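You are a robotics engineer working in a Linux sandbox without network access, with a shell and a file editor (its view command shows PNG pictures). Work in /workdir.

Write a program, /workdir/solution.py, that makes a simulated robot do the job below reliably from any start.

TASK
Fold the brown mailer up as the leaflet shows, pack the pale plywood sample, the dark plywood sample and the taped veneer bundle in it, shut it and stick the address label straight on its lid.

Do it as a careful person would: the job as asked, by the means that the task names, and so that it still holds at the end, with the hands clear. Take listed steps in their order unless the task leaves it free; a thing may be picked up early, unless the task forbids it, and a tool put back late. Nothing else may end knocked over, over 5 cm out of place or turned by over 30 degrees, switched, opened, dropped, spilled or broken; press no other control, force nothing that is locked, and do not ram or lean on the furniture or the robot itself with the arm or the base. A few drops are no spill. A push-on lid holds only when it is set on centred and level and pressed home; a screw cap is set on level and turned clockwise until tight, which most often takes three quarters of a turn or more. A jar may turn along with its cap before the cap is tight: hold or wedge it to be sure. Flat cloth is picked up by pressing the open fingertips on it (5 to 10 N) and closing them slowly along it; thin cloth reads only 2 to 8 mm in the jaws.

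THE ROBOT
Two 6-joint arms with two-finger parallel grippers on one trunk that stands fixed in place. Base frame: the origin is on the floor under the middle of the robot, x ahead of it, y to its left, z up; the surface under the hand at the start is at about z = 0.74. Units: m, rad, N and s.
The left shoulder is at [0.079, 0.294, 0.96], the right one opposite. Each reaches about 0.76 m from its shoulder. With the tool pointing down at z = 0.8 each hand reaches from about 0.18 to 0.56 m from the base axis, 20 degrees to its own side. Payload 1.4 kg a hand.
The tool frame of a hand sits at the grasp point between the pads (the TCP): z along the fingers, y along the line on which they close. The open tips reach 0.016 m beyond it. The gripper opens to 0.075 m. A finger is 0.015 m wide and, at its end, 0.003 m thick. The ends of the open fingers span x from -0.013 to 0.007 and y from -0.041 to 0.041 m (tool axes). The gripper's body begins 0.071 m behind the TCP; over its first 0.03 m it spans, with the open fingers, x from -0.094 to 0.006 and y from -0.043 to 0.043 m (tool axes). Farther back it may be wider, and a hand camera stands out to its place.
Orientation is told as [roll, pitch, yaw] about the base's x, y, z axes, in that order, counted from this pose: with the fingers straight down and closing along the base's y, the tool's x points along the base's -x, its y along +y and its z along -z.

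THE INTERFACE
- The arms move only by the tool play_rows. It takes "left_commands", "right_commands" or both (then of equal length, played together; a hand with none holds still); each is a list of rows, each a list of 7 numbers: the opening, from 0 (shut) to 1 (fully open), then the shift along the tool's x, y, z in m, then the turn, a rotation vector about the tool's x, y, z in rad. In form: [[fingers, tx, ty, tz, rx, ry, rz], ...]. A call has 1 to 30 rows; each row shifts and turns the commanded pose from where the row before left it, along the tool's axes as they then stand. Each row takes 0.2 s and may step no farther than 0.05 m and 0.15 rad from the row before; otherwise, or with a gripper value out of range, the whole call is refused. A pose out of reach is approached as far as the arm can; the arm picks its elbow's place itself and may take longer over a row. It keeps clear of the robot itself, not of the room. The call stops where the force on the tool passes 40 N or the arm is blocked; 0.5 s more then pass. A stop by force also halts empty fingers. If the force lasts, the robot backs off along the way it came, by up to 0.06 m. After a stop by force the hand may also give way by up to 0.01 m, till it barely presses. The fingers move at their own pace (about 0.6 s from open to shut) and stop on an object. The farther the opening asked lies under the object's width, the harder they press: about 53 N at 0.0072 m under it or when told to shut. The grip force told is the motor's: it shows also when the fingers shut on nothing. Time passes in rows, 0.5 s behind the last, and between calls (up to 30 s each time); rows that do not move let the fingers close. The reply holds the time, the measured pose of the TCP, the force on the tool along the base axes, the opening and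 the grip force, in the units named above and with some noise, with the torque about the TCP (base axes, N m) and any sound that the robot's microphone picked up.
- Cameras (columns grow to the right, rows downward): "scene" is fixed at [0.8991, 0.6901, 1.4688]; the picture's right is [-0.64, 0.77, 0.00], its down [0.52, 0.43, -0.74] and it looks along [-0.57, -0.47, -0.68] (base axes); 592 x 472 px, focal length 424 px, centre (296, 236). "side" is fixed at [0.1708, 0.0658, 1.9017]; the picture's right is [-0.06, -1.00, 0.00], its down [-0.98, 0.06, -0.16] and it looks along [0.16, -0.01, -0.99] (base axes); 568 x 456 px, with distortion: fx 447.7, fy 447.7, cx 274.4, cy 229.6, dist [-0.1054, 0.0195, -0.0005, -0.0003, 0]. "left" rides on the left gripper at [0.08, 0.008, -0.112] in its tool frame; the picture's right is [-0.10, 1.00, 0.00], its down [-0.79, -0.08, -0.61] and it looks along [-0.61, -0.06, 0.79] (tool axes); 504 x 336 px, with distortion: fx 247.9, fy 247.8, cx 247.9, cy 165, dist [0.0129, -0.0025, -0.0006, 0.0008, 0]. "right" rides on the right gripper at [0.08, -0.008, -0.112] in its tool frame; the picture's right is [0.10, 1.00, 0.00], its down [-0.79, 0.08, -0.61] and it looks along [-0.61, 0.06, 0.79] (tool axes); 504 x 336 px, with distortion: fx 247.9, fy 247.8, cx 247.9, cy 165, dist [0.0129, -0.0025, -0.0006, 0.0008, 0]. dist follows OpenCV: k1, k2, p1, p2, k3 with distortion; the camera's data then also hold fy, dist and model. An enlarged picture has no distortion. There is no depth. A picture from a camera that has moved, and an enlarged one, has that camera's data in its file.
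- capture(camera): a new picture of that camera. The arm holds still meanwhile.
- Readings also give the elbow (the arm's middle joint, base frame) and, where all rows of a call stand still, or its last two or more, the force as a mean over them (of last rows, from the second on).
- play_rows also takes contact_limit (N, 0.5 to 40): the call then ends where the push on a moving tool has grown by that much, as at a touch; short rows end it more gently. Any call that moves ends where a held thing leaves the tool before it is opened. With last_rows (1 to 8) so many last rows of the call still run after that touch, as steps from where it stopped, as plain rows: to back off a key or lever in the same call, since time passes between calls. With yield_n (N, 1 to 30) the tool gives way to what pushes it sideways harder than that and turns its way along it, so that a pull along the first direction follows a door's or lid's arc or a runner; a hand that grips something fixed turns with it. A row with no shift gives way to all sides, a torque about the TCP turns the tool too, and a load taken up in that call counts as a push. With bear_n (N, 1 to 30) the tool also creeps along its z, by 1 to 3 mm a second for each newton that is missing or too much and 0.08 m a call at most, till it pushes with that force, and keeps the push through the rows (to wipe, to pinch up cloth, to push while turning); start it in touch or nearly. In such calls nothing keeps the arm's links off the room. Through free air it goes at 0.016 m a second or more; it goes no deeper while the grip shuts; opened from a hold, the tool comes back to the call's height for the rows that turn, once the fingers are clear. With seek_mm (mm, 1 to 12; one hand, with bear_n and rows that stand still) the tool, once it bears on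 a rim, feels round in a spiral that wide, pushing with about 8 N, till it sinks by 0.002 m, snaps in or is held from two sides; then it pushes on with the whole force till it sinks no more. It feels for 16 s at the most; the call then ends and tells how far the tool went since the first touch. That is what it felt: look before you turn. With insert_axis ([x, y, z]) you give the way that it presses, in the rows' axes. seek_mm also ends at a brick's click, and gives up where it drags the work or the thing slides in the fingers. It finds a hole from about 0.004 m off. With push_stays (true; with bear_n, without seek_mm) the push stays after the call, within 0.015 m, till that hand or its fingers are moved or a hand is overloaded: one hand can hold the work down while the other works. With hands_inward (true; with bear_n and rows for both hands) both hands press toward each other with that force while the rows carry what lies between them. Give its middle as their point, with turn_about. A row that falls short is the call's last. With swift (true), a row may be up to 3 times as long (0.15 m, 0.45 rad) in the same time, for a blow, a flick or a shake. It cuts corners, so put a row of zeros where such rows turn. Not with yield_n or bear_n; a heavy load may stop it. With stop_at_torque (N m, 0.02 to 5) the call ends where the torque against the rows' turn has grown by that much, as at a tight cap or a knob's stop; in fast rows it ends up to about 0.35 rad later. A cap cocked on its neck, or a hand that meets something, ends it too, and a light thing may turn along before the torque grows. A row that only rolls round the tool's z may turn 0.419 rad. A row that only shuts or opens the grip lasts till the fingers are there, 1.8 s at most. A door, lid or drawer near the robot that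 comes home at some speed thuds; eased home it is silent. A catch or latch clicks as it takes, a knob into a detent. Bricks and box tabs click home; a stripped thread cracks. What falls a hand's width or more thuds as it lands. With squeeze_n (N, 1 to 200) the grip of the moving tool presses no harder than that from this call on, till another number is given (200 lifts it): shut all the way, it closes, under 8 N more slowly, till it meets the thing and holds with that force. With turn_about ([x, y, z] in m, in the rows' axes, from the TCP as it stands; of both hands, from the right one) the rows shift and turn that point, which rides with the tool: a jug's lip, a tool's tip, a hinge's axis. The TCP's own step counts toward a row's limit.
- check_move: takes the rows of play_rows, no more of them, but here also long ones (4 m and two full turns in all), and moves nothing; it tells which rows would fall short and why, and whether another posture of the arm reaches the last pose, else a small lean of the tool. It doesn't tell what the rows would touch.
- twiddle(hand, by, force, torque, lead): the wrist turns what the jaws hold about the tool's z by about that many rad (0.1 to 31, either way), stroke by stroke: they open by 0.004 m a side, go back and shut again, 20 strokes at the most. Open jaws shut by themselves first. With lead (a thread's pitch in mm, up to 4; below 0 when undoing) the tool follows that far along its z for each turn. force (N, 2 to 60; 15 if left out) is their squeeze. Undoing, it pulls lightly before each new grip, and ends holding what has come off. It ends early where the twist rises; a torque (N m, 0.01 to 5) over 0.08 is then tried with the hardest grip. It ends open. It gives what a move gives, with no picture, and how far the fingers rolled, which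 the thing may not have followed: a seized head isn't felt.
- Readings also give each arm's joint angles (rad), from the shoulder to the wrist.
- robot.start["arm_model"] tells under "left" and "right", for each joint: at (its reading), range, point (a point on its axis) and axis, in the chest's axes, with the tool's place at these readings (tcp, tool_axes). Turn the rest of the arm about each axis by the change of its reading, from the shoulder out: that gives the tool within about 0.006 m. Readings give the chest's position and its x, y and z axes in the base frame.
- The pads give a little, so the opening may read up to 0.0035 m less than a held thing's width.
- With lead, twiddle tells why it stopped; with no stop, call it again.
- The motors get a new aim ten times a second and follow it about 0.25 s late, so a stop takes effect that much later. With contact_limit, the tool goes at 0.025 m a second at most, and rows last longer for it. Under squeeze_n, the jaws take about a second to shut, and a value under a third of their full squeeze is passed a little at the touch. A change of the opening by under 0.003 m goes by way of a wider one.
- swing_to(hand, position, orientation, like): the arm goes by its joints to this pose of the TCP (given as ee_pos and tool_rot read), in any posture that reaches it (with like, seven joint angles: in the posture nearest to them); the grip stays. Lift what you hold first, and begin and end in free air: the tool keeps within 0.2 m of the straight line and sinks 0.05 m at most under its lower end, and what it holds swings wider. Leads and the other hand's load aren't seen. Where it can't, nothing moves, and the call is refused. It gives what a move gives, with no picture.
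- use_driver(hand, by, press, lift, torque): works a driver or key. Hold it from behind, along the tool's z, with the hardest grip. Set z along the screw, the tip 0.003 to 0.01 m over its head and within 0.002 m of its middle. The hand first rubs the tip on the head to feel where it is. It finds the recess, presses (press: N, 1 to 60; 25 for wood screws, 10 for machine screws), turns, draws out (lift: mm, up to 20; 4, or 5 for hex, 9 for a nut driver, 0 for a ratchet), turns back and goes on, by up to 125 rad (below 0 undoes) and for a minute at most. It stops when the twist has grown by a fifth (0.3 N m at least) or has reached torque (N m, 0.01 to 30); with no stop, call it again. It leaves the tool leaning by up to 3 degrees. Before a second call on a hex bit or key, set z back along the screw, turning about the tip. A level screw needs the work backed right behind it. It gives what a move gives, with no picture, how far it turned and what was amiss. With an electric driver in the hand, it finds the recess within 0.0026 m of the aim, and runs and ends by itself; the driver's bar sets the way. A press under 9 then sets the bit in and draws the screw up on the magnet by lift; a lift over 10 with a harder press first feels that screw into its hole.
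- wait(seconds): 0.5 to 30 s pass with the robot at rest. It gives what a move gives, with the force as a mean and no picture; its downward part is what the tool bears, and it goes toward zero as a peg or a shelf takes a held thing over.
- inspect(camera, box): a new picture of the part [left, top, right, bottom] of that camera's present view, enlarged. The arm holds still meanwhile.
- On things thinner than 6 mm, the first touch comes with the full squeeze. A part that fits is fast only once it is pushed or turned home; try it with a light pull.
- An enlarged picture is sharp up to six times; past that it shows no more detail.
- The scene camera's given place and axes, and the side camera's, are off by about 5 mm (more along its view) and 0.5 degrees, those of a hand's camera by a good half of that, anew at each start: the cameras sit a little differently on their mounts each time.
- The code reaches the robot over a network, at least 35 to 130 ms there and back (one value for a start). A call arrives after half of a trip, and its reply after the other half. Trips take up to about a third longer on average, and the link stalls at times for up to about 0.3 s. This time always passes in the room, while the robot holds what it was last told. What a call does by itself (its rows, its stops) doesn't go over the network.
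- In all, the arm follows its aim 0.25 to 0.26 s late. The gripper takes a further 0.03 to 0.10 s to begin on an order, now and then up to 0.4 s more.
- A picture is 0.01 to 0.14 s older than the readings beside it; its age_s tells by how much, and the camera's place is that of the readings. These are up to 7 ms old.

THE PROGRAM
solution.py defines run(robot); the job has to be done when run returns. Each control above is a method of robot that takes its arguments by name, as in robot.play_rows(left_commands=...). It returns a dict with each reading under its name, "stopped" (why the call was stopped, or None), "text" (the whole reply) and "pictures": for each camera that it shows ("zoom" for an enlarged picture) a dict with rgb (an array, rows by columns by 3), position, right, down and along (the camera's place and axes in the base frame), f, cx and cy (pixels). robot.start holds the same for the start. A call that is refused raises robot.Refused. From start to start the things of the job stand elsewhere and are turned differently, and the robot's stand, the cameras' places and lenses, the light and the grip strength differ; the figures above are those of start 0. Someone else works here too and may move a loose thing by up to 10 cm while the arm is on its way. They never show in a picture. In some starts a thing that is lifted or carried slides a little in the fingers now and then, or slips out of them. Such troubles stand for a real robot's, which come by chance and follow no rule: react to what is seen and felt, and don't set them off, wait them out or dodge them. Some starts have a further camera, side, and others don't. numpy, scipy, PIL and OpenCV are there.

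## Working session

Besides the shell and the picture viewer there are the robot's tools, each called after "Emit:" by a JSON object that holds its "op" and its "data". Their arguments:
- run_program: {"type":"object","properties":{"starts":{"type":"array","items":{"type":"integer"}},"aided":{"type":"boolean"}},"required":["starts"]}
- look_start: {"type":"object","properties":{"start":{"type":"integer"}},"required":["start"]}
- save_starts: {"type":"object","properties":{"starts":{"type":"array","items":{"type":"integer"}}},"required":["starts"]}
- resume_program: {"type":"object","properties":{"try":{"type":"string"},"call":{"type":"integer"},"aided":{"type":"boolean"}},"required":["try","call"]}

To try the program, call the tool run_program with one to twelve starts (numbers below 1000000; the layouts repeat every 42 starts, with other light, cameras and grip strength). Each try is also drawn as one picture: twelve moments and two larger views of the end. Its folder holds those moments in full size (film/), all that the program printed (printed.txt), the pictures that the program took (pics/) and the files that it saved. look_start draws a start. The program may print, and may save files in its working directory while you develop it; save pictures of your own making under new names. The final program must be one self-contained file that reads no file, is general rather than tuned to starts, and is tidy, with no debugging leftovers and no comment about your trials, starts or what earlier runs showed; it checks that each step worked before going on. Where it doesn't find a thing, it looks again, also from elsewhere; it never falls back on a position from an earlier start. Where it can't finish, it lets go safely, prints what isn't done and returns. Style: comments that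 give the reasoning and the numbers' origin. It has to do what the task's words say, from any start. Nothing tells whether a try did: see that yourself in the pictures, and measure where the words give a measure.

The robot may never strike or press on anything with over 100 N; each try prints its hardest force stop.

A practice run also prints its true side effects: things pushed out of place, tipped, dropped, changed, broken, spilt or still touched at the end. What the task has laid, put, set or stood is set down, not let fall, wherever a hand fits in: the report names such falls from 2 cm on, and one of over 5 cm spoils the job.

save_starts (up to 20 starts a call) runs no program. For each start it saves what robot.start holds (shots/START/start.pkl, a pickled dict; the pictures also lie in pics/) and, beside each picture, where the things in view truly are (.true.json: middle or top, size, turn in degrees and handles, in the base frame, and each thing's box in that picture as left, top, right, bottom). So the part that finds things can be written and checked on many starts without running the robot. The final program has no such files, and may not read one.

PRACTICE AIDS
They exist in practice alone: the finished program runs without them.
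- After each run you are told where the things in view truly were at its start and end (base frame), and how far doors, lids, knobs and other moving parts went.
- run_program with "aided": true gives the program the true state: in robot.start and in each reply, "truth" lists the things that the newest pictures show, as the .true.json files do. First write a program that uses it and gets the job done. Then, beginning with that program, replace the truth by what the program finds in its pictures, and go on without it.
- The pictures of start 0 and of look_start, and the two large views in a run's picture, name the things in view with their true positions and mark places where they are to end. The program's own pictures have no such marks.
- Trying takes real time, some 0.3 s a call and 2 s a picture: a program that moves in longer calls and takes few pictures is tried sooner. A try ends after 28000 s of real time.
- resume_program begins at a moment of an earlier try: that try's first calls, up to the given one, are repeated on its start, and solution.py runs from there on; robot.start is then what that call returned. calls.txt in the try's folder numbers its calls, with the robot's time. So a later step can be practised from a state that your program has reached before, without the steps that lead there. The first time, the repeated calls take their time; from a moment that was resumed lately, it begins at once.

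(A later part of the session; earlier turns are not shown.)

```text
truly, parts that move: brown mailer right wall top turns from 90 (shut) to 0 (open) degrees: 0 at the start, 0 to 0 on the way, 0 at the end; brown mailer right inner wall turns from 90 (shut) to 0 (open) degrees: 0 at the start, 0 to 0 on the way, 0 at the end; brown mailer right outer wall turns from 90 (shut) to 0 (open) degrees: 0 at the start, 0 to 0 on the way, 0 at the end; brown mailer left front ear turns from 90 (shut) to 0 (open) degrees: -0 at the start, -0 to -0 on the way, -0 at the end; brown mailer right front ear turns from 90 (shut) to 0 (open) degrees: -0 at the start, -0 to -0 on the way, -0 at the end; brown mailer front wall turns from 90 (shut) to 0 (open) degrees: 0 at the start, 0 to 0 on the way, 0 at the end; brown mailer right back ear turns from 90 (shut) to 0 (open) degrees: 0 at the start, 0 to 0 on the way, 0 at the end; brown mailer left outer wall turns from 90 (shut) to 0 (open) degrees: 0 at the start, 0 to 0 on the way, 0 at the end

start 9: the program ran to its end; ended at 104 s after 67 calls; force stops 0; side effects: none; picture: runs/058_start9/film.png
truly, at the start (base frame, m): brown mailer middle [0.363, 0.085, 0.741], turned -106.0 degrees; pale plywood sample middle [0.385, 0.454, 0.749], turned -71.0 degrees; brown mailer inside top [0.367, 0.084, 0.743], turned -106.0 degrees; dark plywood sample middle [0.55, 0.417, 0.749], turned 68.0 degrees; taped veneer bundle middle [0.307, -0.278, 0.749], turned -157.0 degrees; address label middle [0.565, -0.176, 0.815], turned -102.0 degrees; brown mailer right wall top middle [0.317, -0.078, 0.741], turned to 0.0 degrees (shut 90.0, open 0.0); brown mailer right inner wall middle [0.308, -0.112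, 0.741], turned to 0.0 degrees (shut 90.0, open 0.0); brown mailer right outer wall middle [0.327, -0.045, 0.741], turned to 0.0 degrees (shut 90.0, open 0.0); brown mailer right front ear middle [0.24, -0.013, 0.741], turned to -0.0 degrees (shut 90.0, open 0.0); brown mailer left front ear middle [0.309, 0.232, 0.741], turned to -0.0 degrees (shut 90.0, open 0.0); brown mailer front wall middle [0.273, 0.11, 0.741], turned to 0.0 degrees (shut 90.0, open 0.0); brown mailer right back ear middle [0.417, -0.062, 0.741], turned to 0.0 degrees (shut 90.0, open 0.0); brown mailer left outer wall middle [0.399, 0.215, 0.741], turned to 0.0 degrees (shut 90.0, open 0.0); brown mailer left wall top middle [0.408, 0.249, 0.741], turned to 0.0 degrees (shut 90.0, open 0.0); brown mailer left inner wall middle [0.417, 0.282, 0.741], turned to 0.0 degrees (shut 90.0, open 0.0)
truly, at the end (base frame, m): brown mailer middle [0.363, 0.085, 0.741], turned -106.0 degrees; pale plywood sample middle [0.385, 0.454, 0.749], turned -71.0 degrees; brown mailer inside top [0.367, 0.084, 0.743], turned -106.0 degrees; dark plywood sample middle [0.55, 0.417, 0.749], turned 68.0 degrees; taped veneer bundle middle [0.307, -0.278, 0.749], turned -157.0 degrees; address label middle [0.565, -0.176, 0.815], turned -102.0 degrees; brown mailer left front ear middle [0.309, 0.232, 0.741], turned to -0.0 degrees (shut 90.0, open 0.0); brown mailer left wall top middle [0.408, 0.249, 0.741], turned to 0.0 degrees (shut 90.0, open 0.0); brown mailer left outer wall middle [0.399, 0.215, 0.741], turned to 0.0 degrees (shut 90.0, open 0.0); brown mailer left inner wall middle [0.417, 0.282, 0.741], turned to 0.0 degrees (shut 90.0, open 0.0); brown mailer right inner wall middle [0.308, -0.112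, 0.741], turned to 0.0 degrees (shut 90.0, open 0.0); brown mailer front wall middle [0.273, 0.11, 0.741], turned to 0.0 degrees (shut 90.0, open 0.0); brown mailer right wall top middle [0.317, -0.078, 0.741], turned to 0.0 degrees (shut 90.0, open 0.0); brown mailer right outer wall middle [0.327, -0.045, 0.741], turned to 0.0 degrees (shut 90.0, open 0.0); brown mailer left back ear middle [0.485, 0.183, 0.741], turned to 0.0 degrees (shut 90.0, open 0.0); brown mailer right back ear middle [0.417, -0.062, 0.741], turned to 0.0 degrees (shut 90.0, open 0.0)
truly, parts that move: brown mailer right wall top turns from 90 (shut) to 0 (open) degrees: 0 at the start, 0 to 0 on the way, 0 at the end; brown mailer right inner wall turns from 90 (shut) to 0 (open) degrees: 0 at the start, 0 to 0 on the way, 0 at the end; brown mailer right outer wall turns from 90 (shut) to 0 (open) degrees: 0 at the start, 0 to 0 on the way, 0 at the end; brown mailer right front ear turns from 90 (shut) to 0 (open) degrees: -0 at the start, -0 to -0 on the way, -0 at the end; brown mailer left front ear turns from 90 (shut) to 0 (open) degrees: -0 at the start, -0 to -0 on the way, -0 at the end; brown mailer front wall turns from 90 (shut) to 0 (open) degrees: 0 at the start, 0 to 0 on the way, 0 at the end; brown mailer right back ear turns from 90 (shut) to 0 (open) degrees: 0 at the start, 0 to 0 on the way, 0 at the end; brown mailer left outer wall turns from 90 (shut) to 0 (open) degrees: 0 at the start, 0 to 0 on the way, 0 at the end

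start 13: the program ran to its end; ended at 106 s after 67 calls; force stops 0; side effects: none; picture: runs/058_start13/film.png
truly, at the start (base frame, m): brown mailer middle [0.28, -0.018, 0.741], turned -83.0 degrees; pale plywood sample middle [0.406, 0.333, 0.749], turned -50.0 degrees; brown mailer inside top [0.284, -0.017, 0.743], turned -83.0 degrees; dark plywood sample middle [0.543, 0.229, 0.749], turned 99.0 degrees; taped veneer bundle middle [0.294, -0.392, 0.749], turned -75.0 degrees; address label middle [0.451, -0.303, 0.815], turned -112.0 degrees; brown mailer right inner wall middle [0.304, -0.22, 0.741], turned to 0.0 degrees (shut 90.0, open 0.0); brown mailer left back ear middle [0.356, 0.12, 0.741], turned to 0.0 degrees (shut 90.0, open 0.0); brown mailer right wall top middle [0.3, -0.186, 0.741], turned to 0.0 degrees (shut 90.0, open 0.0); brown mailer left outer wall middle [0.264, 0.116, 0.741], turned to 0.0 degrees (shut 90.0, open 0.0); brown mailer right outer wall middle [0.296, -0.152, 0.741], turned to 0.0 degrees (shut 90.0, open 0.0); brown mailer left wall top middle [0.26, 0.151, 0.741], turned to 0.0 degrees (shut 90.0, open 0.0); brown mailer right back ear middle [0.386, -0.133, 0.741], turned to 0.0 degrees (shut 90.0, open 0.0); brown mailer left inner wall middle [0.256, 0.185, 0.741], turned to 0.0 degrees (shut 90.0, open 0.0); brown mailer back wall middle [0.373, -0.007, 0.741], turned to -0.0 degrees (shut 90.0, open 0.0); brown mailer left lid wing middle [0.451, 0.119, 0.741], turned to 0.0 degrees (shut 90.0, open 0.0)
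truly, at the end (base frame, m): brown mailer middle [0.28, -0.018, 0.741], turned -83.0 degrees; pale plywood sample middle [0.406, 0.333, 0.749], turned -50.0 degrees; brown mailer inside top [0.284, -0.017, 0.743], turned -83.0 degrees; dark plywood sample middle [0.543, 0.229, 0.749], turned 99.0 degrees; taped veneer bundle middle [0.294, -0.392, 0.749], turned -75.0 degrees; address label middle [0.451, -0.303, 0.815], turned -112.0 degrees; brown mailer right inner wall middle [0.304, -0.22, 0.741], turned to 0.0 degrees (shut 90.0, open 0.0); brown mailer right wall top middle [0.3, -0.186, 0.741], turned to 0.0 degrees (shut 90.0, open 0.0); brown mailer left inner wall middle [0.256, 0.185, 0.741], turned to 0.0 degrees (shut 90.0, open 0.0); brown mailer right outer wall middle [0.296, -0.152, 0.741], turned to 0.0 degrees (shut 90.0, open 0.0); brown mailer left wall top middle [0.26, 0.151, 0.741], turned to 0.0 degrees (shut 90.0, open 0.0); brown mailer right front ear middle [0.204, -0.155, 0.741], turned to -0.0 degrees (shut 90.0, open 0.0); brown mailer left outer wall middle [0.264, 0.116, 0.741], turned to 0.0 degrees (shut 90.0, open 0.0); brown mailer right back ear middle [0.386, -0.133, 0.741], turned to 0.0 degrees (shut 90.0, open 0.0); label feeder middle [0.486, -0.317, 0.777], turned -112.0 degrees; brown mailer left back ear middle [0.356, 0.12, 0.741], turned to 0.0 degrees (shut 90.0, open 0.0)
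truly, parts that move: brown mailer right inner wall turns from 90 (shut) to 0 (open) degrees: 0 at the start, 0 to 0 on the way, 0 at the end; brown mailer left back ear turns from 90 (shut) to 0 (open) degrees: 0 at the start, 0 to 0 on the way, 0 at the end; brown mailer right wall top turns from 90 (shut) to 0 (open) degrees: 0 at the start, 0 to 0 on the way, 0 at the end; brown mailer left outer wall turns from 90 (shut) to 0 (open) degrees: 0 at the start, 0 to 0 on the way, 0 at the end; brown mailer right outer wall turns from 90 (shut) to 0 (open) degrees: 0 at the start, 0 to 0 on the way, 0 at the end; brown mailer left wall top turns from 90 (shut) to 0 (open) degrees: 0 at the start, 0 to 0 on the way, 0 at the end; brown mailer right back ear turns from 90 (shut) to 0 (open) degrees: 0 at the start, 0 to 0 on the way, 0 at the end; brown mailer left inner wall turns from 90 (shut) to 0 (open) degrees: 0 at the start, 0 to 0 on the way, 0 at the end

start 20: the program ran to its end; ended at 105 s after 67 calls; force stops 0; side effects: none; picture: runs/058_start20/film.png
truly, at the start (base frame, m): brown mailer middle [0.269, 0.174, 0.741], turned -113.0 degrees; pale plywood sample middle [0.396, 0.525, 0.749], turned 65.0 degrees; brown mailer inside top [0.273, 0.172, 0.743], turned -113.0 degrees; dark plywood sample middle [0.5, 0.34, 0.749], turned -9.0 degrees; taped veneer bundle middle [0.394, -0.124, 0.749], turned -63.0 degrees; address label middle [0.546, -0.133, 0.815], turned -97.0 degrees; brown mailer left wall top middle [0.335, 0.33, 0.741], turned to 0.0 degrees (shut 90.0, open 0.0); brown mailer left inner wall middle [0.348, 0.362, 0.741], turned to 0.0 degrees (shut 90.0, open 0.0); brown mailer right back ear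 middle [0.304, 0.021, 0.741], turned to 0.0 degrees (shut 90.0, open 0.0); brown mailer left outer wall middle [0.321, 0.298, 0.741], turned to 0.0 degrees (shut 90.0, open 0.0); brown mailer right wall top middle [0.203, 0.017, 0.741], turned to 0.0 degrees (shut 90.0, open 0.0); brown mailer right outer wall middle [0.217, 0.049, 0.741], turned to 0.0 degrees (shut 90.0, open 0.0); brown mailer right inner wall middle [0.19, -0.015, 0.741], turned to 0.0 degrees (shut 90.0, open 0.0); brown mailer left front ear middle [0.234, 0.327, 0.741], turned to -0.0 degrees (shut 90.0, open 0.0); brown mailer left back ear middle [0.403, 0.256, 0.741], turned to 0.0 degrees (shut 90.0, open 0.0); brown mailer right lid wing middle [0.396, -0.004, 0.741], turned to 0.0 degrees (shut 90.0, open 0.0)
truly, at the end (base frame, m): brown mailer middle [0.269, 0.174, 0.741], turned -113.0 degrees; pale plywood sample middle [0.396, 0.525, 0.749], turned 65.0 degrees; brown mailer inside top [0.273, 0.172, 0.743], turned -113.0 degrees; dark plywood sample middle [0.5, 0.34, 0.749], turned -9.0 degrees; taped veneer bundle middle [0.394, -0.124, 0.749], turned -63.0 degrees; address label middle [0.546, -0.133, 0.815], turned -97.0 degrees; brown mailer left outer wall middle [0.321, 0.298, 0.741], turned to 0.0 degrees (shut 90.0, open 0.0); brown mailer left front ear middle [0.234, 0.327, 0.741], turned to -0.0 degrees (shut 90.0, open 0.0); brown mailer left wall top middle [0.335, 0.33, 0.741], turned to 0.0 degrees (shut 90.0, open 0.0); brown mailer front wall middle [0.184, 0.21, 0.741], turned to 0.0 degrees (shut 90.0, open 0.0); brown mailer left inner wall middle [0.348, 0.362, 0.741], turned to 0.0 degrees (shut 90.0, open 0.0); brown mailer left back ear middle [0.403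, 0.256, 0.741], turned to 0.0 degrees (shut 90.0, open 0.0); brown mailer back wall middle [0.355, 0.138, 0.741], turned to -0.0 degrees (shut 90.0, open 0.0); brown mailer left lid wing middle [0.485, 0.209, 0.741], turned to 0.0 degrees (shut 90.0, open 0.0); brown mailer right front ear middle [0.135, 0.092, 0.741], turned to -0.0 degrees (shut 90.0, open 0.0); brown mailer right outer wall middle [0.217, 0.049, 0.741], turned to 0.0 degrees (shut 90.0, open 0.0)
truly, parts that move: brown mailer left wall top turns from 90 (shut) to 0 (open) degrees: 0 at the start, 0 to 0 on the way, 0 at the end; brown mailer left inner wall turns from 90 (shut) to 0 (open) degrees: 0 at the start, 0 to 0 on the way, 0 at the end; brown mailer right back ear turns from 90 (shut) to 0 (open) degrees: 0 at the start, 0 to 0 on the way, 0 at the end; brown mailer left outer wall turns from 90 (shut) to 0 (open) degrees: 0 at the start, 0 to 0 on the way, 0 at the end; brown mailer right wall top turns from 90 (shut) to 0 (open) degrees: 0 at the start, 0 to 0 on the way, 0 at the end; brown mailer right outer wall turns from 90 (shut) to 0 (open) degrees: 0 at the start, 0 to 0 on the way, 0 at the end; brown mailer right inner wall turns from 90 (shut) to 0 (open) degrees: 0 at the start, 0 to 0 on the way, 0 at the end; brown mailer left front ear turns from 90 (shut) to 0 (open) degrees: -0 at the start, -0 to -0 on the way, -0 at the end

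start 25: the program ran to its end; ended at 103 s after 67 calls; force stops 0; side effects: none; picture: runs/058_start25/film.png
truly, at the start (base frame, m): brown mailer middle [0.266, 0.229, 0.741], turned -39.0 degrees; pale plywood sample middle [0.331, 0.592, 0.749], turned -117.0 degrees; brown mailer inside top [0.269, 0.233, 0.743], turned -39.0 degrees; dark plywood sample middle [0.196, 0.486, 0.749], turned -12.0 degrees; taped veneer bundle middle [0.218, -0.209, 0.749], turned 174.0 degrees; address label middle [0.502, -0.124, 0.815], turned -98.0 degrees; brown mailer right front ear middle [0.307, 0.078, 0.741], turned to -0.0 degrees (shut 90.0, open 0.0); brown mailer front wall middle [0.208, 0.158, 0.741], turned to 0.0 degrees (shut 90.0, open 0.0); brown mailer right outer wall middle [0.371, 0.144, 0.741], turned to 0.0 degrees (shut 90.0, open 0.0); brown mailer right wall top middle [0.398, 0.122, 0.741], turned to 0.0 degrees (shut 90.0, open 0.0); brown mailer left back ear middle [0.226, 0.381, 0.741], turned to 0.0 degrees (shut 90.0, open 0.0); brown mailer back wall middle [0.325, 0.302, 0.741], turned to -0.0 degrees (shut 90.0, open 0.0); brown mailer left lid wing middle [0.294, 0.446, 0.741], turned to 0.0 degrees (shut 90.0, open 0.0); brown mailer right inner wall middle [0.425, 0.1, 0.741], turned to 0.0 degrees (shut 90.0, open 0.0); brown mailer lid middle [0.383, 0.372, 0.741], turned to -0.0 degrees (shut 90.0, open 0.0); brown mailer left outer wall middle [0.162, 0.315, 0.741], turned to 0.0 degrees (shut 90.0, open 0.0)
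truly, at the end (base frame, m): brown mailer middle [0.266, 0.229, 0.741], turned -39.0 degrees; pale plywood sample middle [0.331, 0.592, 0.749], turned -117.0 degrees; brown mailer inside top [0.269, 0.233, 0.743], turned -39.0 degrees; dark plywood sample middle [0.196, 0.486, 0.749], turned -12.0 degrees; taped veneer bundle middle [0.218, -0.209, 0.749], turned 174.0 degrees; address label middle [0.502, -0.124, 0.815], turned -98.0 degrees; brown mailer back wall middle [0.325, 0.302, 0.741], turned to -0.0 degrees (shut 90.0, open 0.0); brown mailer left outer wall middle [0.162, 0.315, 0.741], turned to 0.0 degrees (shut 90.0, open 0.0); brown mailer left back ear middle [0.226, 0.381, 0.741], turned to 0.0 degrees (shut 90.0, open 0.0); brown mailer front wall middle [0.208, 0.158, 0.741], turned to 0.0 degrees (shut 90.0, open 0.0); brown mailer lid middle [0.383, 0.372, 0.741], turned to -0.0 degrees (shut 90.0, open 0.0); brown mailer left wall top middle [0.135, 0.337, 0.741], turned to 0.0 degrees (shut 90.0, open 0.0); brown mailer right outer wall middle [0.371, 0.144, 0.741], turned to 0.0 degrees (shut 90.0, open 0.0); brown mailer right back ear middle [0.423, 0.22, 0.741], turned to 0.0 degrees (shut 90.0, open 0.0); brown mailer left front ear middle [0.11, 0.239, 0.741], turned to -0.0 degrees (shut 90.0, open 0.0); brown mailer left lid wing middle [0.294, 0.446, 0.741], turned to 0.0 degrees (shut 90.0, open 0.0)
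truly, parts that move: brown mailer right front ear turns from 90 (shut) to 0 (open) degrees: -0 at the start, -0 to -0 on the way, -0 at the end; brown mailer front wall turns from 90 (shut) to 0 (open) degrees: 0 at the start, 0 to 0 on the way, 0 at the end; brown mailer right outer wall turns from 90 (shut) to 0 (open) degrees: 0 at the start, 0 to 0 on the way, 0 at the end; brown mailer right wall top turns from 90 (shut) to 0 (open) degrees: 0 at the start, 0 to 0 on the way, 0 at the end; brown mailer left back ear turns from 90 (shut) to 0 (open) degrees: 0 at the start, 0 to 0 on the way, 0 at the end; brown mailer back wall turns from 90 (shut) to 0 (open) degrees: -0 at the start, -0 to -0 on the way, -0 at the end; brown mailer left lid wing turns from 90 (shut) to 0 (open) degrees: 0 at the start, 0 to 0 on the way, 0 at the end; brown mailer right inner wall turns from 90 (shut) to 0 (open) degrees: 0 at the start, 0 to 0 on the way, 0 at the end

start 26: the program ran to its end; ended at 99 s after 67 calls; force stops 0; side effects: none; picture: runs/058_start26/film.png
truly, at the start (base frame, m): brown mailer middle [0.309, -0.035, 0.741], turned -75.0 degrees; pale plywood sample middle [0.278, 0.283, 0.749], turned 102.0 degrees; brown mailer inside top [0.312, -0.034, 0.743], turned -75.0 degrees; dark plywood sample middle [0.49, 0.361, 0.749], turned -178.0 degrees; taped veneer bundle middle [0.321, -0.379, 0.749], turned 32.0 degrees; address label middle [0.575, -0.262, 0.815], turned -92.0 degrees; brown mailer right wall top middle [0.352, -0.199, 0.741], turned to 0.0 degrees (shut 90.0, open 0.0); brown mailer right inner wall middle [0.36, -0.232, 0.741], turned to 0.0 degrees (shut 90.0, open 0.0); brown mailer left wall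 top middle [0.265, 0.13, 0.741], turned to 0.0 degrees (shut 90.0, open 0.0); brown mailer right outer wall middle [0.343, -0.165, 0.741], turned to 0.0 degrees (shut 90.0, open 0.0); brown mailer left outer wall middle [0.274, 0.096, 0.741], turned to 0.0 degrees (shut 90.0, open 0.0); brown mailer left inner wall middle [0.257, 0.163, 0.741], turned to 0.0 degrees (shut 90.0, open 0.0); brown mailer left back ear middle [0.365, 0.112, 0.741], turned to 0.0 degrees (shut 90.0, open 0.0); brown mailer right front ear middle [0.252, -0.181, 0.741], turned to -0.0 degrees (shut 90.0, open 0.0); brown mailer right back ear middle [0.43, -0.135, 0.741], turned to 0.0 degrees (shut 90.0, open 0.0); brown mailer left front ear middle [0.188, 0.065, 0.741], turned to -0.0 degrees (shut 90.0, open 0.0)
truly, at the end (base frame, m): brown mailer middle [0.309, -0.035, 0.741], turned -75.0 degrees; pale plywood sample middle [0.278, 0.283, 0.749], turned 102.0 degrees; brown mailer inside top [0.312, -0.034, 0.743], turned -75.0 degrees; dark plywood sample middle [0.49, 0.361, 0.749], turned -178.0 degrees; taped veneer bundle middle [0.321, -0.379, 0.749], turned 32.0 degrees; address label middle [0.575, -0.262, 0.815], turned -92.0 degrees; brown mailer right front ear middle [0.252, -0.181, 0.741], turned to -0.0 degrees (shut 90.0, open 0.0); brown mailer right inner wall middle [0.36, -0.232, 0.741], turned to 0.0 degrees (shut 90.0, open 0.0); brown mailer right wall top middle [0.352, -0.199, 0.741], turned to 0.0 degrees (shut 90.0, open 0.0); brown mailer left inner wall middle [0.257, 0.163, 0.741], turned to 0.0 degrees (shut 90.0, open 0.0); brown mailer right outer wall middle [0.343, -0.165, 0.741], turned to 0.0 degrees (shut 90.0, open 0.0); brown mailer left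 wall top middle [0.265, 0.13, 0.741], turned to 0.0 degrees (shut 90.0, open 0.0); brown mailer left outer wall middle [0.274, 0.096, 0.741], turned to 0.0 degrees (shut 90.0, open 0.0); brown mailer left back ear middle [0.365, 0.112, 0.741], turned to 0.0 degrees (shut 90.0, open 0.0); brown mailer right back ear middle [0.43, -0.135, 0.741], turned to 0.0 degrees (shut 90.0, open 0.0); brown mailer front wall middle [0.219, -0.058, 0.741], turned to 0.0 degrees (shut 90.0, open 0.0)
truly, parts that move: brown mailer right wall top turns from 90 (shut) to 0 (open) degrees: 0 at the start, 0 to 0 on the way, 0 at the end; brown mailer right inner wall turns from 90 (shut) to 0 (open) degrees: 0 at the start, 0 to 0 on the way, 0 at the end; brown mailer left wall top turns from 90 (shut) to 0 (open) degrees: 0 at the start, 0 to 0 on the way, 0 at the end; brown mailer right outer wall turns from 90 (shut) to 0 (open) degrees: 0 at the start, 0 to 0 on the way, 0 at the end; brown mailer left outer wall turns from 90 (shut) to 0 (open) degrees: 0 at the start, 0 to 0 on the way, 0 at the end; brown mailer left inner wall turns from 90 (shut) to 0 (open) degrees: 0 at the start, 0 to 0 on the way, 0 at the end; brown mailer left back ear turns from 90 (shut) to 0 (open) degrees: 0 at the start, 0 to 0 on the way, 0 at the end; brown mailer right front ear turns from 90 (shut) to 0 (open) degrees: -0 at the start, -0 to -0 on the way, -0 at the end

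start 29: the program ran to its end; ended at 105 s after 67 calls; force stops 0; side effects: none; picture: runs/058_start29/film.png
truly, at the start (base frame, m): brown mailer middle [0.262, 0.095, 0.741], turned -110.0 degrees; pale plywood sample middle [0.288, 0.401, 0.749], turned -74.0 degrees; brown mailer inside top [0.266, 0.094, 0.743], turned -110.0 degrees; dark plywood sample middle [0.466, 0.379, 0.749], turned 120.0 degrees; taped veneer bundle middle [0.237, -0.254, 0.749], turned -91.0 degrees; address label middle [0.322, -0.273, 0.815], turned -112.0 degrees; brown mailer right back ear middle [0.306, -0.056, 0.741], turned to 0.0 degrees (shut 90.0, open 0.0); brown mailer right outer wall middle [0.217, -0.032, 0.741], turned to 0.0 degrees (shut 90.0, open 0.0); brown mailer right wall top middle [0.205, -0.065, 0.741], turned to 0.0 degrees (shut 90.0, open 0.0); brown mailer right inner wall middle [0.193, -0.097, 0.741], turned to 0.0 degrees (shut 90.0, open 0.0); brown mailer right lid wing middle [0.398, -0.076, 0.741], turned to 0.0 degrees (shut 90.0, open 0.0); brown mailer back wall middle [0.35, 0.064, 0.741], turned to -0.0 degrees (shut 90.0, open 0.0); brown mailer left wall top middle [0.319, 0.255, 0.741], turned to 0.0 degrees (shut 90.0, open 0.0); brown mailer left outer wall middle [0.307, 0.222, 0.741], turned to 0.0 degrees (shut 90.0, open 0.0); brown mailer left inner wall middle [0.331, 0.287, 0.741], turned to 0.0 degrees (shut 90.0, open 0.0); brown mailer left front ear middle [0.218, 0.246, 0.741], turned to -0.0 degrees (shut 90.0, open 0.0)
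truly, at the end (base frame, m): brown mailer middle [0.262, 0.095, 0.741], turned -110.0 degrees; pale plywood sample middle [0.288, 0.401, 0.749], turned -74.0 degrees; brown mailer inside top [0.266, 0.094, 0.743], turned -110.0 degrees; dark plywood sample middle [0.466, 0.379, 0.749], turned 120.0 degrees; taped veneer bundle middle [0.237, -0.254, 0.749], turned -91.0 degrees; address label middle [0.322, -0.273, 0.815], turned -112.0 degrees; label feeder middle [0.358, -0.287, 0.777], turned -112.0 degrees; brown mailer left wall top middle [0.319, 0.255, 0.741], turned to 0.0 degrees (shut 90.0, open 0.0); brown mailer left outer wall middle [0.307, 0.222, 0.741], turned to 0.0 degrees (shut 90.0, open 0.0); brown mailer left front ear middle [0.218, 0.246, 0.741], turned to -0.0 degrees (shut 90.0, open 0.0); brown mailer left inner wall middle [0.331, 0.287, 0.741], turned to 0.0 degrees (shut 90.0, open 0.0); brown mailer left back ear middle [0.391, 0.184, 0.741], turned to 0.0 degrees (shut 90.0, open 0.0); brown mailer front wall middle [0.175, 0.126, 0.741], turned to 0.0 degrees (shut 90.0, open 0.0); brown mailer right inner wall middle [0.193, -0.097, 0.741], turned to 0.0 degrees (shut 90.0, open 0.0); brown mailer right wall top middle [0.205, -0.065, 0.741], turned to 0.0 degrees (shut 90.0, open 0.0); brown mailer back wall middle [0.35, 0.064, 0.741], turned to -0.0 degrees (shut 90.0, open 0.0)
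truly, parts that move: brown mailer right back ear turns from 90 (shut) to 0 (open) degrees: 0 at the start, 0 to 0 on the way, 0 at the end; brown mailer right outer wall turns from 90 (shut) to 0 (open) degrees: 0 at the start, 0 to 0 on the way, 0 at the end; brown mailer right wall top turns from 90 (shut) to 0 (open) degrees: 0 at the start, 0 to 0 on the way, 0 at the end; brown mailer right inner wall turns from 90 (shut) to 0 (open) degrees: 0 at the start, 0 to 0 on the way, 0 at the end; brown mailer right lid wing turns from 90 (shut) to 0 (open) degrees: 0 at the start, 0 to 0 on the way, 0 at the end; brown mailer back wall turns from 90 (shut) to 0 (open) degrees: -0 at the start, -0 to -0 on the way, -0 at the end; brown mailer left wall top turns from 90 (shut) to 0 (open) degrees: 0 at the start, 0 to 0 on the way, 0 at the end; brown mailer left outer wall turns from 90 (shut) to 0 (open) degrees: 0 at the start, 0 to 0 on the way, 0 at the end

start 31: the program ran to its end; ended at 101 s after 67 calls; force stops 0; side effects: none; picture: runs/058_start31/film.png
truly, at the start (base frame, m): brown mailer middle [0.429, -0.107, 0.741], turned 30.0 degrees; pale plywood sample middle [0.576, 0.291, 0.749], turned 19.0 degrees; brown mailer inside top [0.427, -0.104, 0.743], turned 30.0 degrees; dark plywood sample middle [0.434, 0.364, 0.749], turned -161.0 degrees; taped veneer bundle middle [0.237, -0.396, 0.749], turned 115.0 degrees; address label middle [0.458, -0.35, 0.815], turned -90.0 degrees; brown mailer left front ear middle [0.365, -0.251, 0.741], turned to -0.0 degrees (shut 90.0, open 0.0); label feeder middle [0.496, -0.35, 0.777], turned -90.0 degrees; brown mailer left outer wall middle [0.312, -0.175, 0.741],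 turned to 0.0 degrees (shut 90.0, open 0.0); brown mailer left wall top middle [0.282, -0.193, 0.741], turned to 0.0 degrees (shut 90.0, open 0.0); brown mailer front wall middle [0.476, -0.187, 0.741], turned to 0.0 degrees (shut 90.0, open 0.0); brown mailer left inner wall middle [0.253, -0.21, 0.741], turned to 0.0 degrees (shut 90.0, open 0.0); brown mailer left back ear middle [0.273, -0.092, 0.741], turned to 0.0 degrees (shut 90.0, open 0.0); brown mailer back wall middle [0.382, -0.027, 0.741], turned to -0.0 degrees (shut 90.0, open 0.0); brown mailer right front ear middle [0.585, -0.122, 0.741], turned to -0.0 degrees (shut 90.0, open 0.0); brown mailer right outer wall middle [0.546, -0.039, 0.741], turned to 0.0 degrees (shut 90.0, open 0.0)
truly, at the end (base frame, m): brown mailer middle [0.429, -0.107, 0.741], turned 30.0 degrees; pale plywood sample middle [0.576, 0.291, 0.749], turned 19.0 degrees; brown mailer inside top [0.427, -0.104, 0.743], turned 30.0 degrees; dark plywood sample middle [0.434, 0.364, 0.749], turned -161.0 degrees; taped veneer bundle middle [0.237, -0.396, 0.749], turned 115.0 degrees; address label middle [0.458, -0.35, 0.815], turned -90.0 degrees; brown mailer left inner wall middle [0.253, -0.21, 0.741], turned to 0.0 degrees (shut 90.0, open 0.0); brown mailer left wall top middle [0.282, -0.193, 0.741], turned to 0.0 degrees (shut 90.0, open 0.0); brown mailer left front ear middle [0.365, -0.251, 0.741], turned to -0.0 degrees (shut 90.0, open 0.0); brown mailer left outer wall middle [0.312, -0.175, 0.741], turned to 0.0 degrees (shut 90.0, open 0.0); brown mailer tuck flap middle [0.292, 0.128, 0.741], turned to -0.0 degrees (shut 90.0, open 0.0); brown mailer left back ear middle [0.273, -0.092, 0.741], turned to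 0.0 degrees (shut 90.0, open 0.0); label feeder middle [0.496, -0.35, 0.777], turned -90.0 degrees; brown mailer front wall middle [0.476, -0.187, 0.741], turned to 0.0 degrees (shut 90.0, open 0.0); brown mailer lid middle [0.336, 0.052, 0.741], turned to -0.0 degrees (shut 90.0, open 0.0); brown mailer right lid wing middle [0.435, 0.111, 0.741], turned to 0.0 degrees (shut 90.0, open 0.0)
truly, parts that move: brown mailer left front ear turns from 90 (shut) to 0 (open) degrees: -0 at the start, -0 to -0 on the way, -0 at the end; brown mailer left outer wall turns from 90 (shut) to 0 (open) degrees: 0 at the start, 0 to 0 on the way, 0 at the end; brown mailer left wall top turns from 90 (shut) to 0 (open) degrees: 0 at the start, 0 to 0 on the way, 0 at the end; brown mailer front wall turns from 90 (shut) to 0 (open) degrees: 0 at the start, 0 to 0 on the way, 0 at the end; brown mailer left inner wall turns from 90 (shut) to 0 (open) degrees: 0 at the start, 0 to 0 on the way, 0 at the end; brown mailer left back ear turns from 90 (shut) to 0 (open) degrees: 0 at the start, 0 to 0 on the way, 0 at the end; brown mailer back wall turns from 90 (shut) to 0 (open) degrees: -0 at the start, -0 to -0 on the way, -0 at the end; brown mailer right front ear turns from 90 (shut) to 0 (open) degrees: -0 at the start, -0 to -0 on the way, -0 at the end

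start 38: the program ran to its end; ended at 103 s after 67 calls; force stops 0; side effects: none; picture: runs/058_start38/film.png
truly, at the start (base frame, m): brown mailer middle [0.398, -0.119, 0.741], turned -22.0 degrees; pale plywood sample middle [0.291, 0.197, 0.749], turned -165.0 degrees; brown mailer inside top [0.399, -0.115, 0.743], turned -22.0 degrees; dark plywood sample middle [0.462, 0.261, 0.749], turned -63.0 degrees; taped veneer bundle middle [0.296, -0.363, 0.749], turned 57.0 degrees; address label middle [0.458, -0.38, 0.815], turned -111.0 degrees; brown mailer front wall middle [0.363, -0.205, 0.741], turned to 0.0 degrees (shut 90.0, open 0.0); brown mailer left front ear middle [0.245, -0.156, 0.741], turned to -0.0 degrees (shut 90.0, open 0.0); brown mailer left back ear middle [0.314, 0.014, 0.741], turned to 0.0 degrees (shut 90.0, open 0.0); brown mailer left wall top middle [0.24, -0.055, 0.741], turned to 0.0 degrees (shut 90.0, open 0.0); brown mailer left inner wall middle [0.208, -0.042, 0.741], turned to 0.0 degrees (shut 90.0, open 0.0); brown mailer left outer wall middle [0.273, -0.068, 0.741], turned to 0.0 degrees (shut 90.0, open 0.0); brown mailer left lid wing middle [0.36, 0.096, 0.741], turned to 0.0 degrees (shut 90.0, open 0.0); brown mailer right front ear middle [0.482, -0.251, 0.741], turned to -0.0 degrees (shut 90.0, open 0.0); brown mailer back wall middle [0.433, -0.032, 0.741], turned to -0.0 degrees (shut 90.0, open 0.0); label feeder middle [0.494, -0.393, 0.777], turned -111.0 degrees
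truly, at the end (base frame, m): brown mailer middle [0.398, -0.119, 0.741], turned -22.0 degrees; pale plywood sample middle [0.291, 0.197, 0.749], turned -165.0 degrees; brown mailer inside top [0.399, -0.115, 0.743], turned -22.0 degrees; dark plywood sample middle [0.462, 0.261, 0.749], turned -63.0 degrees; taped veneer bundle middle [0.296, -0.363, 0.749], turned 57.0 degrees; address label middle [0.458, -0.38, 0.815], turned -111.0 degrees; brown mailer front wall middle [0.363, -0.205, 0.741], turned to 0.0 degrees (shut 90.0, open 0.0); brown mailer left front ear middle [0.245, -0.156, 0.741], turned to -0.0 degrees (shut 90.0, open 0.0); brown mailer left lid wing middle [0.36, 0.096, 0.741], turned to 0.0 degrees (shut 90.0, open 0.0); brown mailer left outer wall middle [0.273, -0.068, 0.741], turned to 0.0 degrees (shut 90.0, open 0.0); brown mailer right front ear middle [0.482, -0.251, 0.741], turned to -0.0 degrees (shut 90.0, open 0.0); brown mailer left wall top middle [0.24, -0.055, 0.741], turned to 0.0 degrees (shut 90.0, open 0.0); label feeder middle [0.494, -0.393, 0.777], turned -111.0 degrees; brown mailer left inner wall middle [0.208, -0.042, 0.741], turned to 0.0 degrees (shut 90.0, open 0.0); brown mailer left back ear middle [0.314, 0.014, 0.741], turned to 0.0 degrees (shut 90.0, open 0.0); brown mailer tuck flap middle [0.5, 0.134, 0.741], turned to -0.0 degrees (shut 90.0, open 0.0)
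truly, parts that move: brown mailer front wall turns from 90 (shut) to 0 (open) degrees: 0 at the start, 0 to 0 on the way, 0 at the end; brown mailer left front ear turns from 90 (shut) to 0 (open) degrees: -0 at the start, -0 to -0 on the way, -0 at the end; brown mailer left back ear turns from 90 (shut) to 0 (open) degrees: 0 at the start, 0 to 0 on the way, 0 at the end; brown mailer left wall top turns from 90 (shut) to 0 (open) degrees: 0 at the start, 0 to 0 on the way, 0 at the end; brown mailer left inner wall turns from 90 (shut) to 0 (open) degrees: 0 at the start, 0 to 0 on the way, 0 at the end; brown mailer left outer wall turns from 90 (shut) to 0 (open) degrees: 0 at the start, 0 to 0 on the way, 0 at the end; brown mailer left lid wing turns from 90 (shut) to 0 (open) degrees: 0 at the start, 0 to 0 on the way, 0 at the end; brown mailer right front ear turns from 90 (shut) to 0 (open) degrees: -0 at the start, -0 to -0 on the way, -0 at the end

start 40: the program ran to its end; ended at 105 s after 67 calls; force stops 0; side effects: none; picture: runs/058_start40/film.png
truly, at the start (base frame, m): brown mailer middle [0.327, 0.081, 0.741], turned -78.0 degrees; pale plywood sample middle [0.358, 0.541, 0.749], turned 92.0 degrees; brown mailer inside top [0.331, 0.082, 0.743], turned -78.0 degrees; dark plywood sample middle [0.473, 0.36, 0.749], turned 101.0 degrees; taped veneer bundle middle [0.621, -0.062, 0.749], turned 174.0 degrees; address label middle [0.385, -0.252, 0.815], turned -86.0 degrees; brown mailer left wall top middle [0.291, 0.247, 0.741], turned to 0.0 degrees (shut 90.0, open 0.0); brown mailer left outer wall middle [0.298, 0.213, 0.741], turned to 0.0 degrees (shut 90.0, open 0.0); brown mailer left inner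 wall middle [0.284, 0.281, 0.741], turned to 0.0 degrees (shut 90.0, open 0.0); brown mailer left back ear middle [0.39, 0.225, 0.741], turned to 0.0 degrees (shut 90.0, open 0.0); label feeder middle [0.422, -0.249, 0.777], turned -86.0 degrees; brown mailer left front ear middle [0.21, 0.187, 0.741], turned to -0.0 degrees (shut 90.0, open 0.0); brown mailer left lid wing middle [0.484, 0.233, 0.741], turned to 0.0 degrees (shut 90.0, open 0.0); brown mailer back wall middle [0.418, 0.101, 0.741], turned to -0.0 degrees (shut 90.0, open 0.0); brown mailer front wall middle [0.236, 0.062, 0.741], turned to 0.0 degrees (shut 90.0, open 0.0); brown mailer lid middle [0.507, 0.12, 0.741], turned to -0.0 degrees (shut 90.0, open 0.0)
truly, at the end (base frame, m): brown mailer middle [0.327, 0.081, 0.741], turned -78.0 degrees; pale plywood sample middle [0.358, 0.541, 0.749], turned 92.0 degrees; brown mailer inside top [0.331, 0.082, 0.743], turned -78.0 degrees; dark plywood sample middle [0.473, 0.36, 0.749], turned 101.0 degrees; taped veneer bundle middle [0.621, -0.062, 0.749], turned 174.0 degrees; address label middle [0.385, -0.252, 0.815], turned -86.0 degrees; brown mailer left inner wall middle [0.284, 0.281, 0.741], turned to 0.0 degrees (shut 90.0, open 0.0); brown mailer left wall top middle [0.291, 0.247, 0.741], turned to 0.0 degrees (shut 90.0, open 0.0); label feeder middle [0.422, -0.249, 0.777], turned -86.0 degrees; brown mailer left outer wall middle [0.298, 0.213, 0.741], turned to 0.0 degrees (shut 90.0, open 0.0); brown mailer left front ear middle [0.21, 0.187, 0.741], turned to -0.0 degrees (shut 90.0, open 0.0); brown mailer left back ear middle [0.39, 0.225, 0.741], turned to 0.0 degrees (shut 90.0, open 0.0); brown mailer right inner wall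 middle [0.37, -0.118, 0.741], turned to 0.0 degrees (shut 90.0, open 0.0); brown mailer right wall top middle [0.362, -0.085, 0.741], turned to 0.0 degrees (shut 90.0, open 0.0); brown mailer right front ear middle [0.264, -0.062, 0.741], turned to -0.0 degrees (shut 90.0, open 0.0); brown mailer front wall middle [0.236, 0.062, 0.741], turned to 0.0 degrees (shut 90.0, open 0.0)
truly, parts that move: brown mailer left wall top turns from 90 (shut) to 0 (open) degrees: 0 at the start, 0 to 0 on the way, 0 at the end; brown mailer left outer wall turns from 90 (shut) to 0 (open) degrees: 0 at the start, 0 to 0 on the way, 0 at the end; brown mailer left inner wall turns from 90 (shut) to 0 (open) degrees: 0 at the start, 0 to 0 on the way, 0 at the end; brown mailer left back ear turns from 90 (shut) to 0 (open) degrees: 0 at the start, 0 to 0 on the way, 0 at the end; brown mailer left front ear turns from 90 (shut) to 0 (open) degrees: -0 at the start, -0 to -0 on the way, -0 at the end; brown mailer left lid wing turns from 90 (shut) to 0 (open) degrees: 0 at the start, 0 to 0 on the way, 0 at the end; brown mailer back wall turns from 90 (shut) to 0 (open) degrees: -0 at the start, -0 to -0 on the way, -0 at the end; brown mailer front wall turns from 90 (shut) to 0 (open) degrees: 0 at the start, 0 to 0 on the way, 0 at the end
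```

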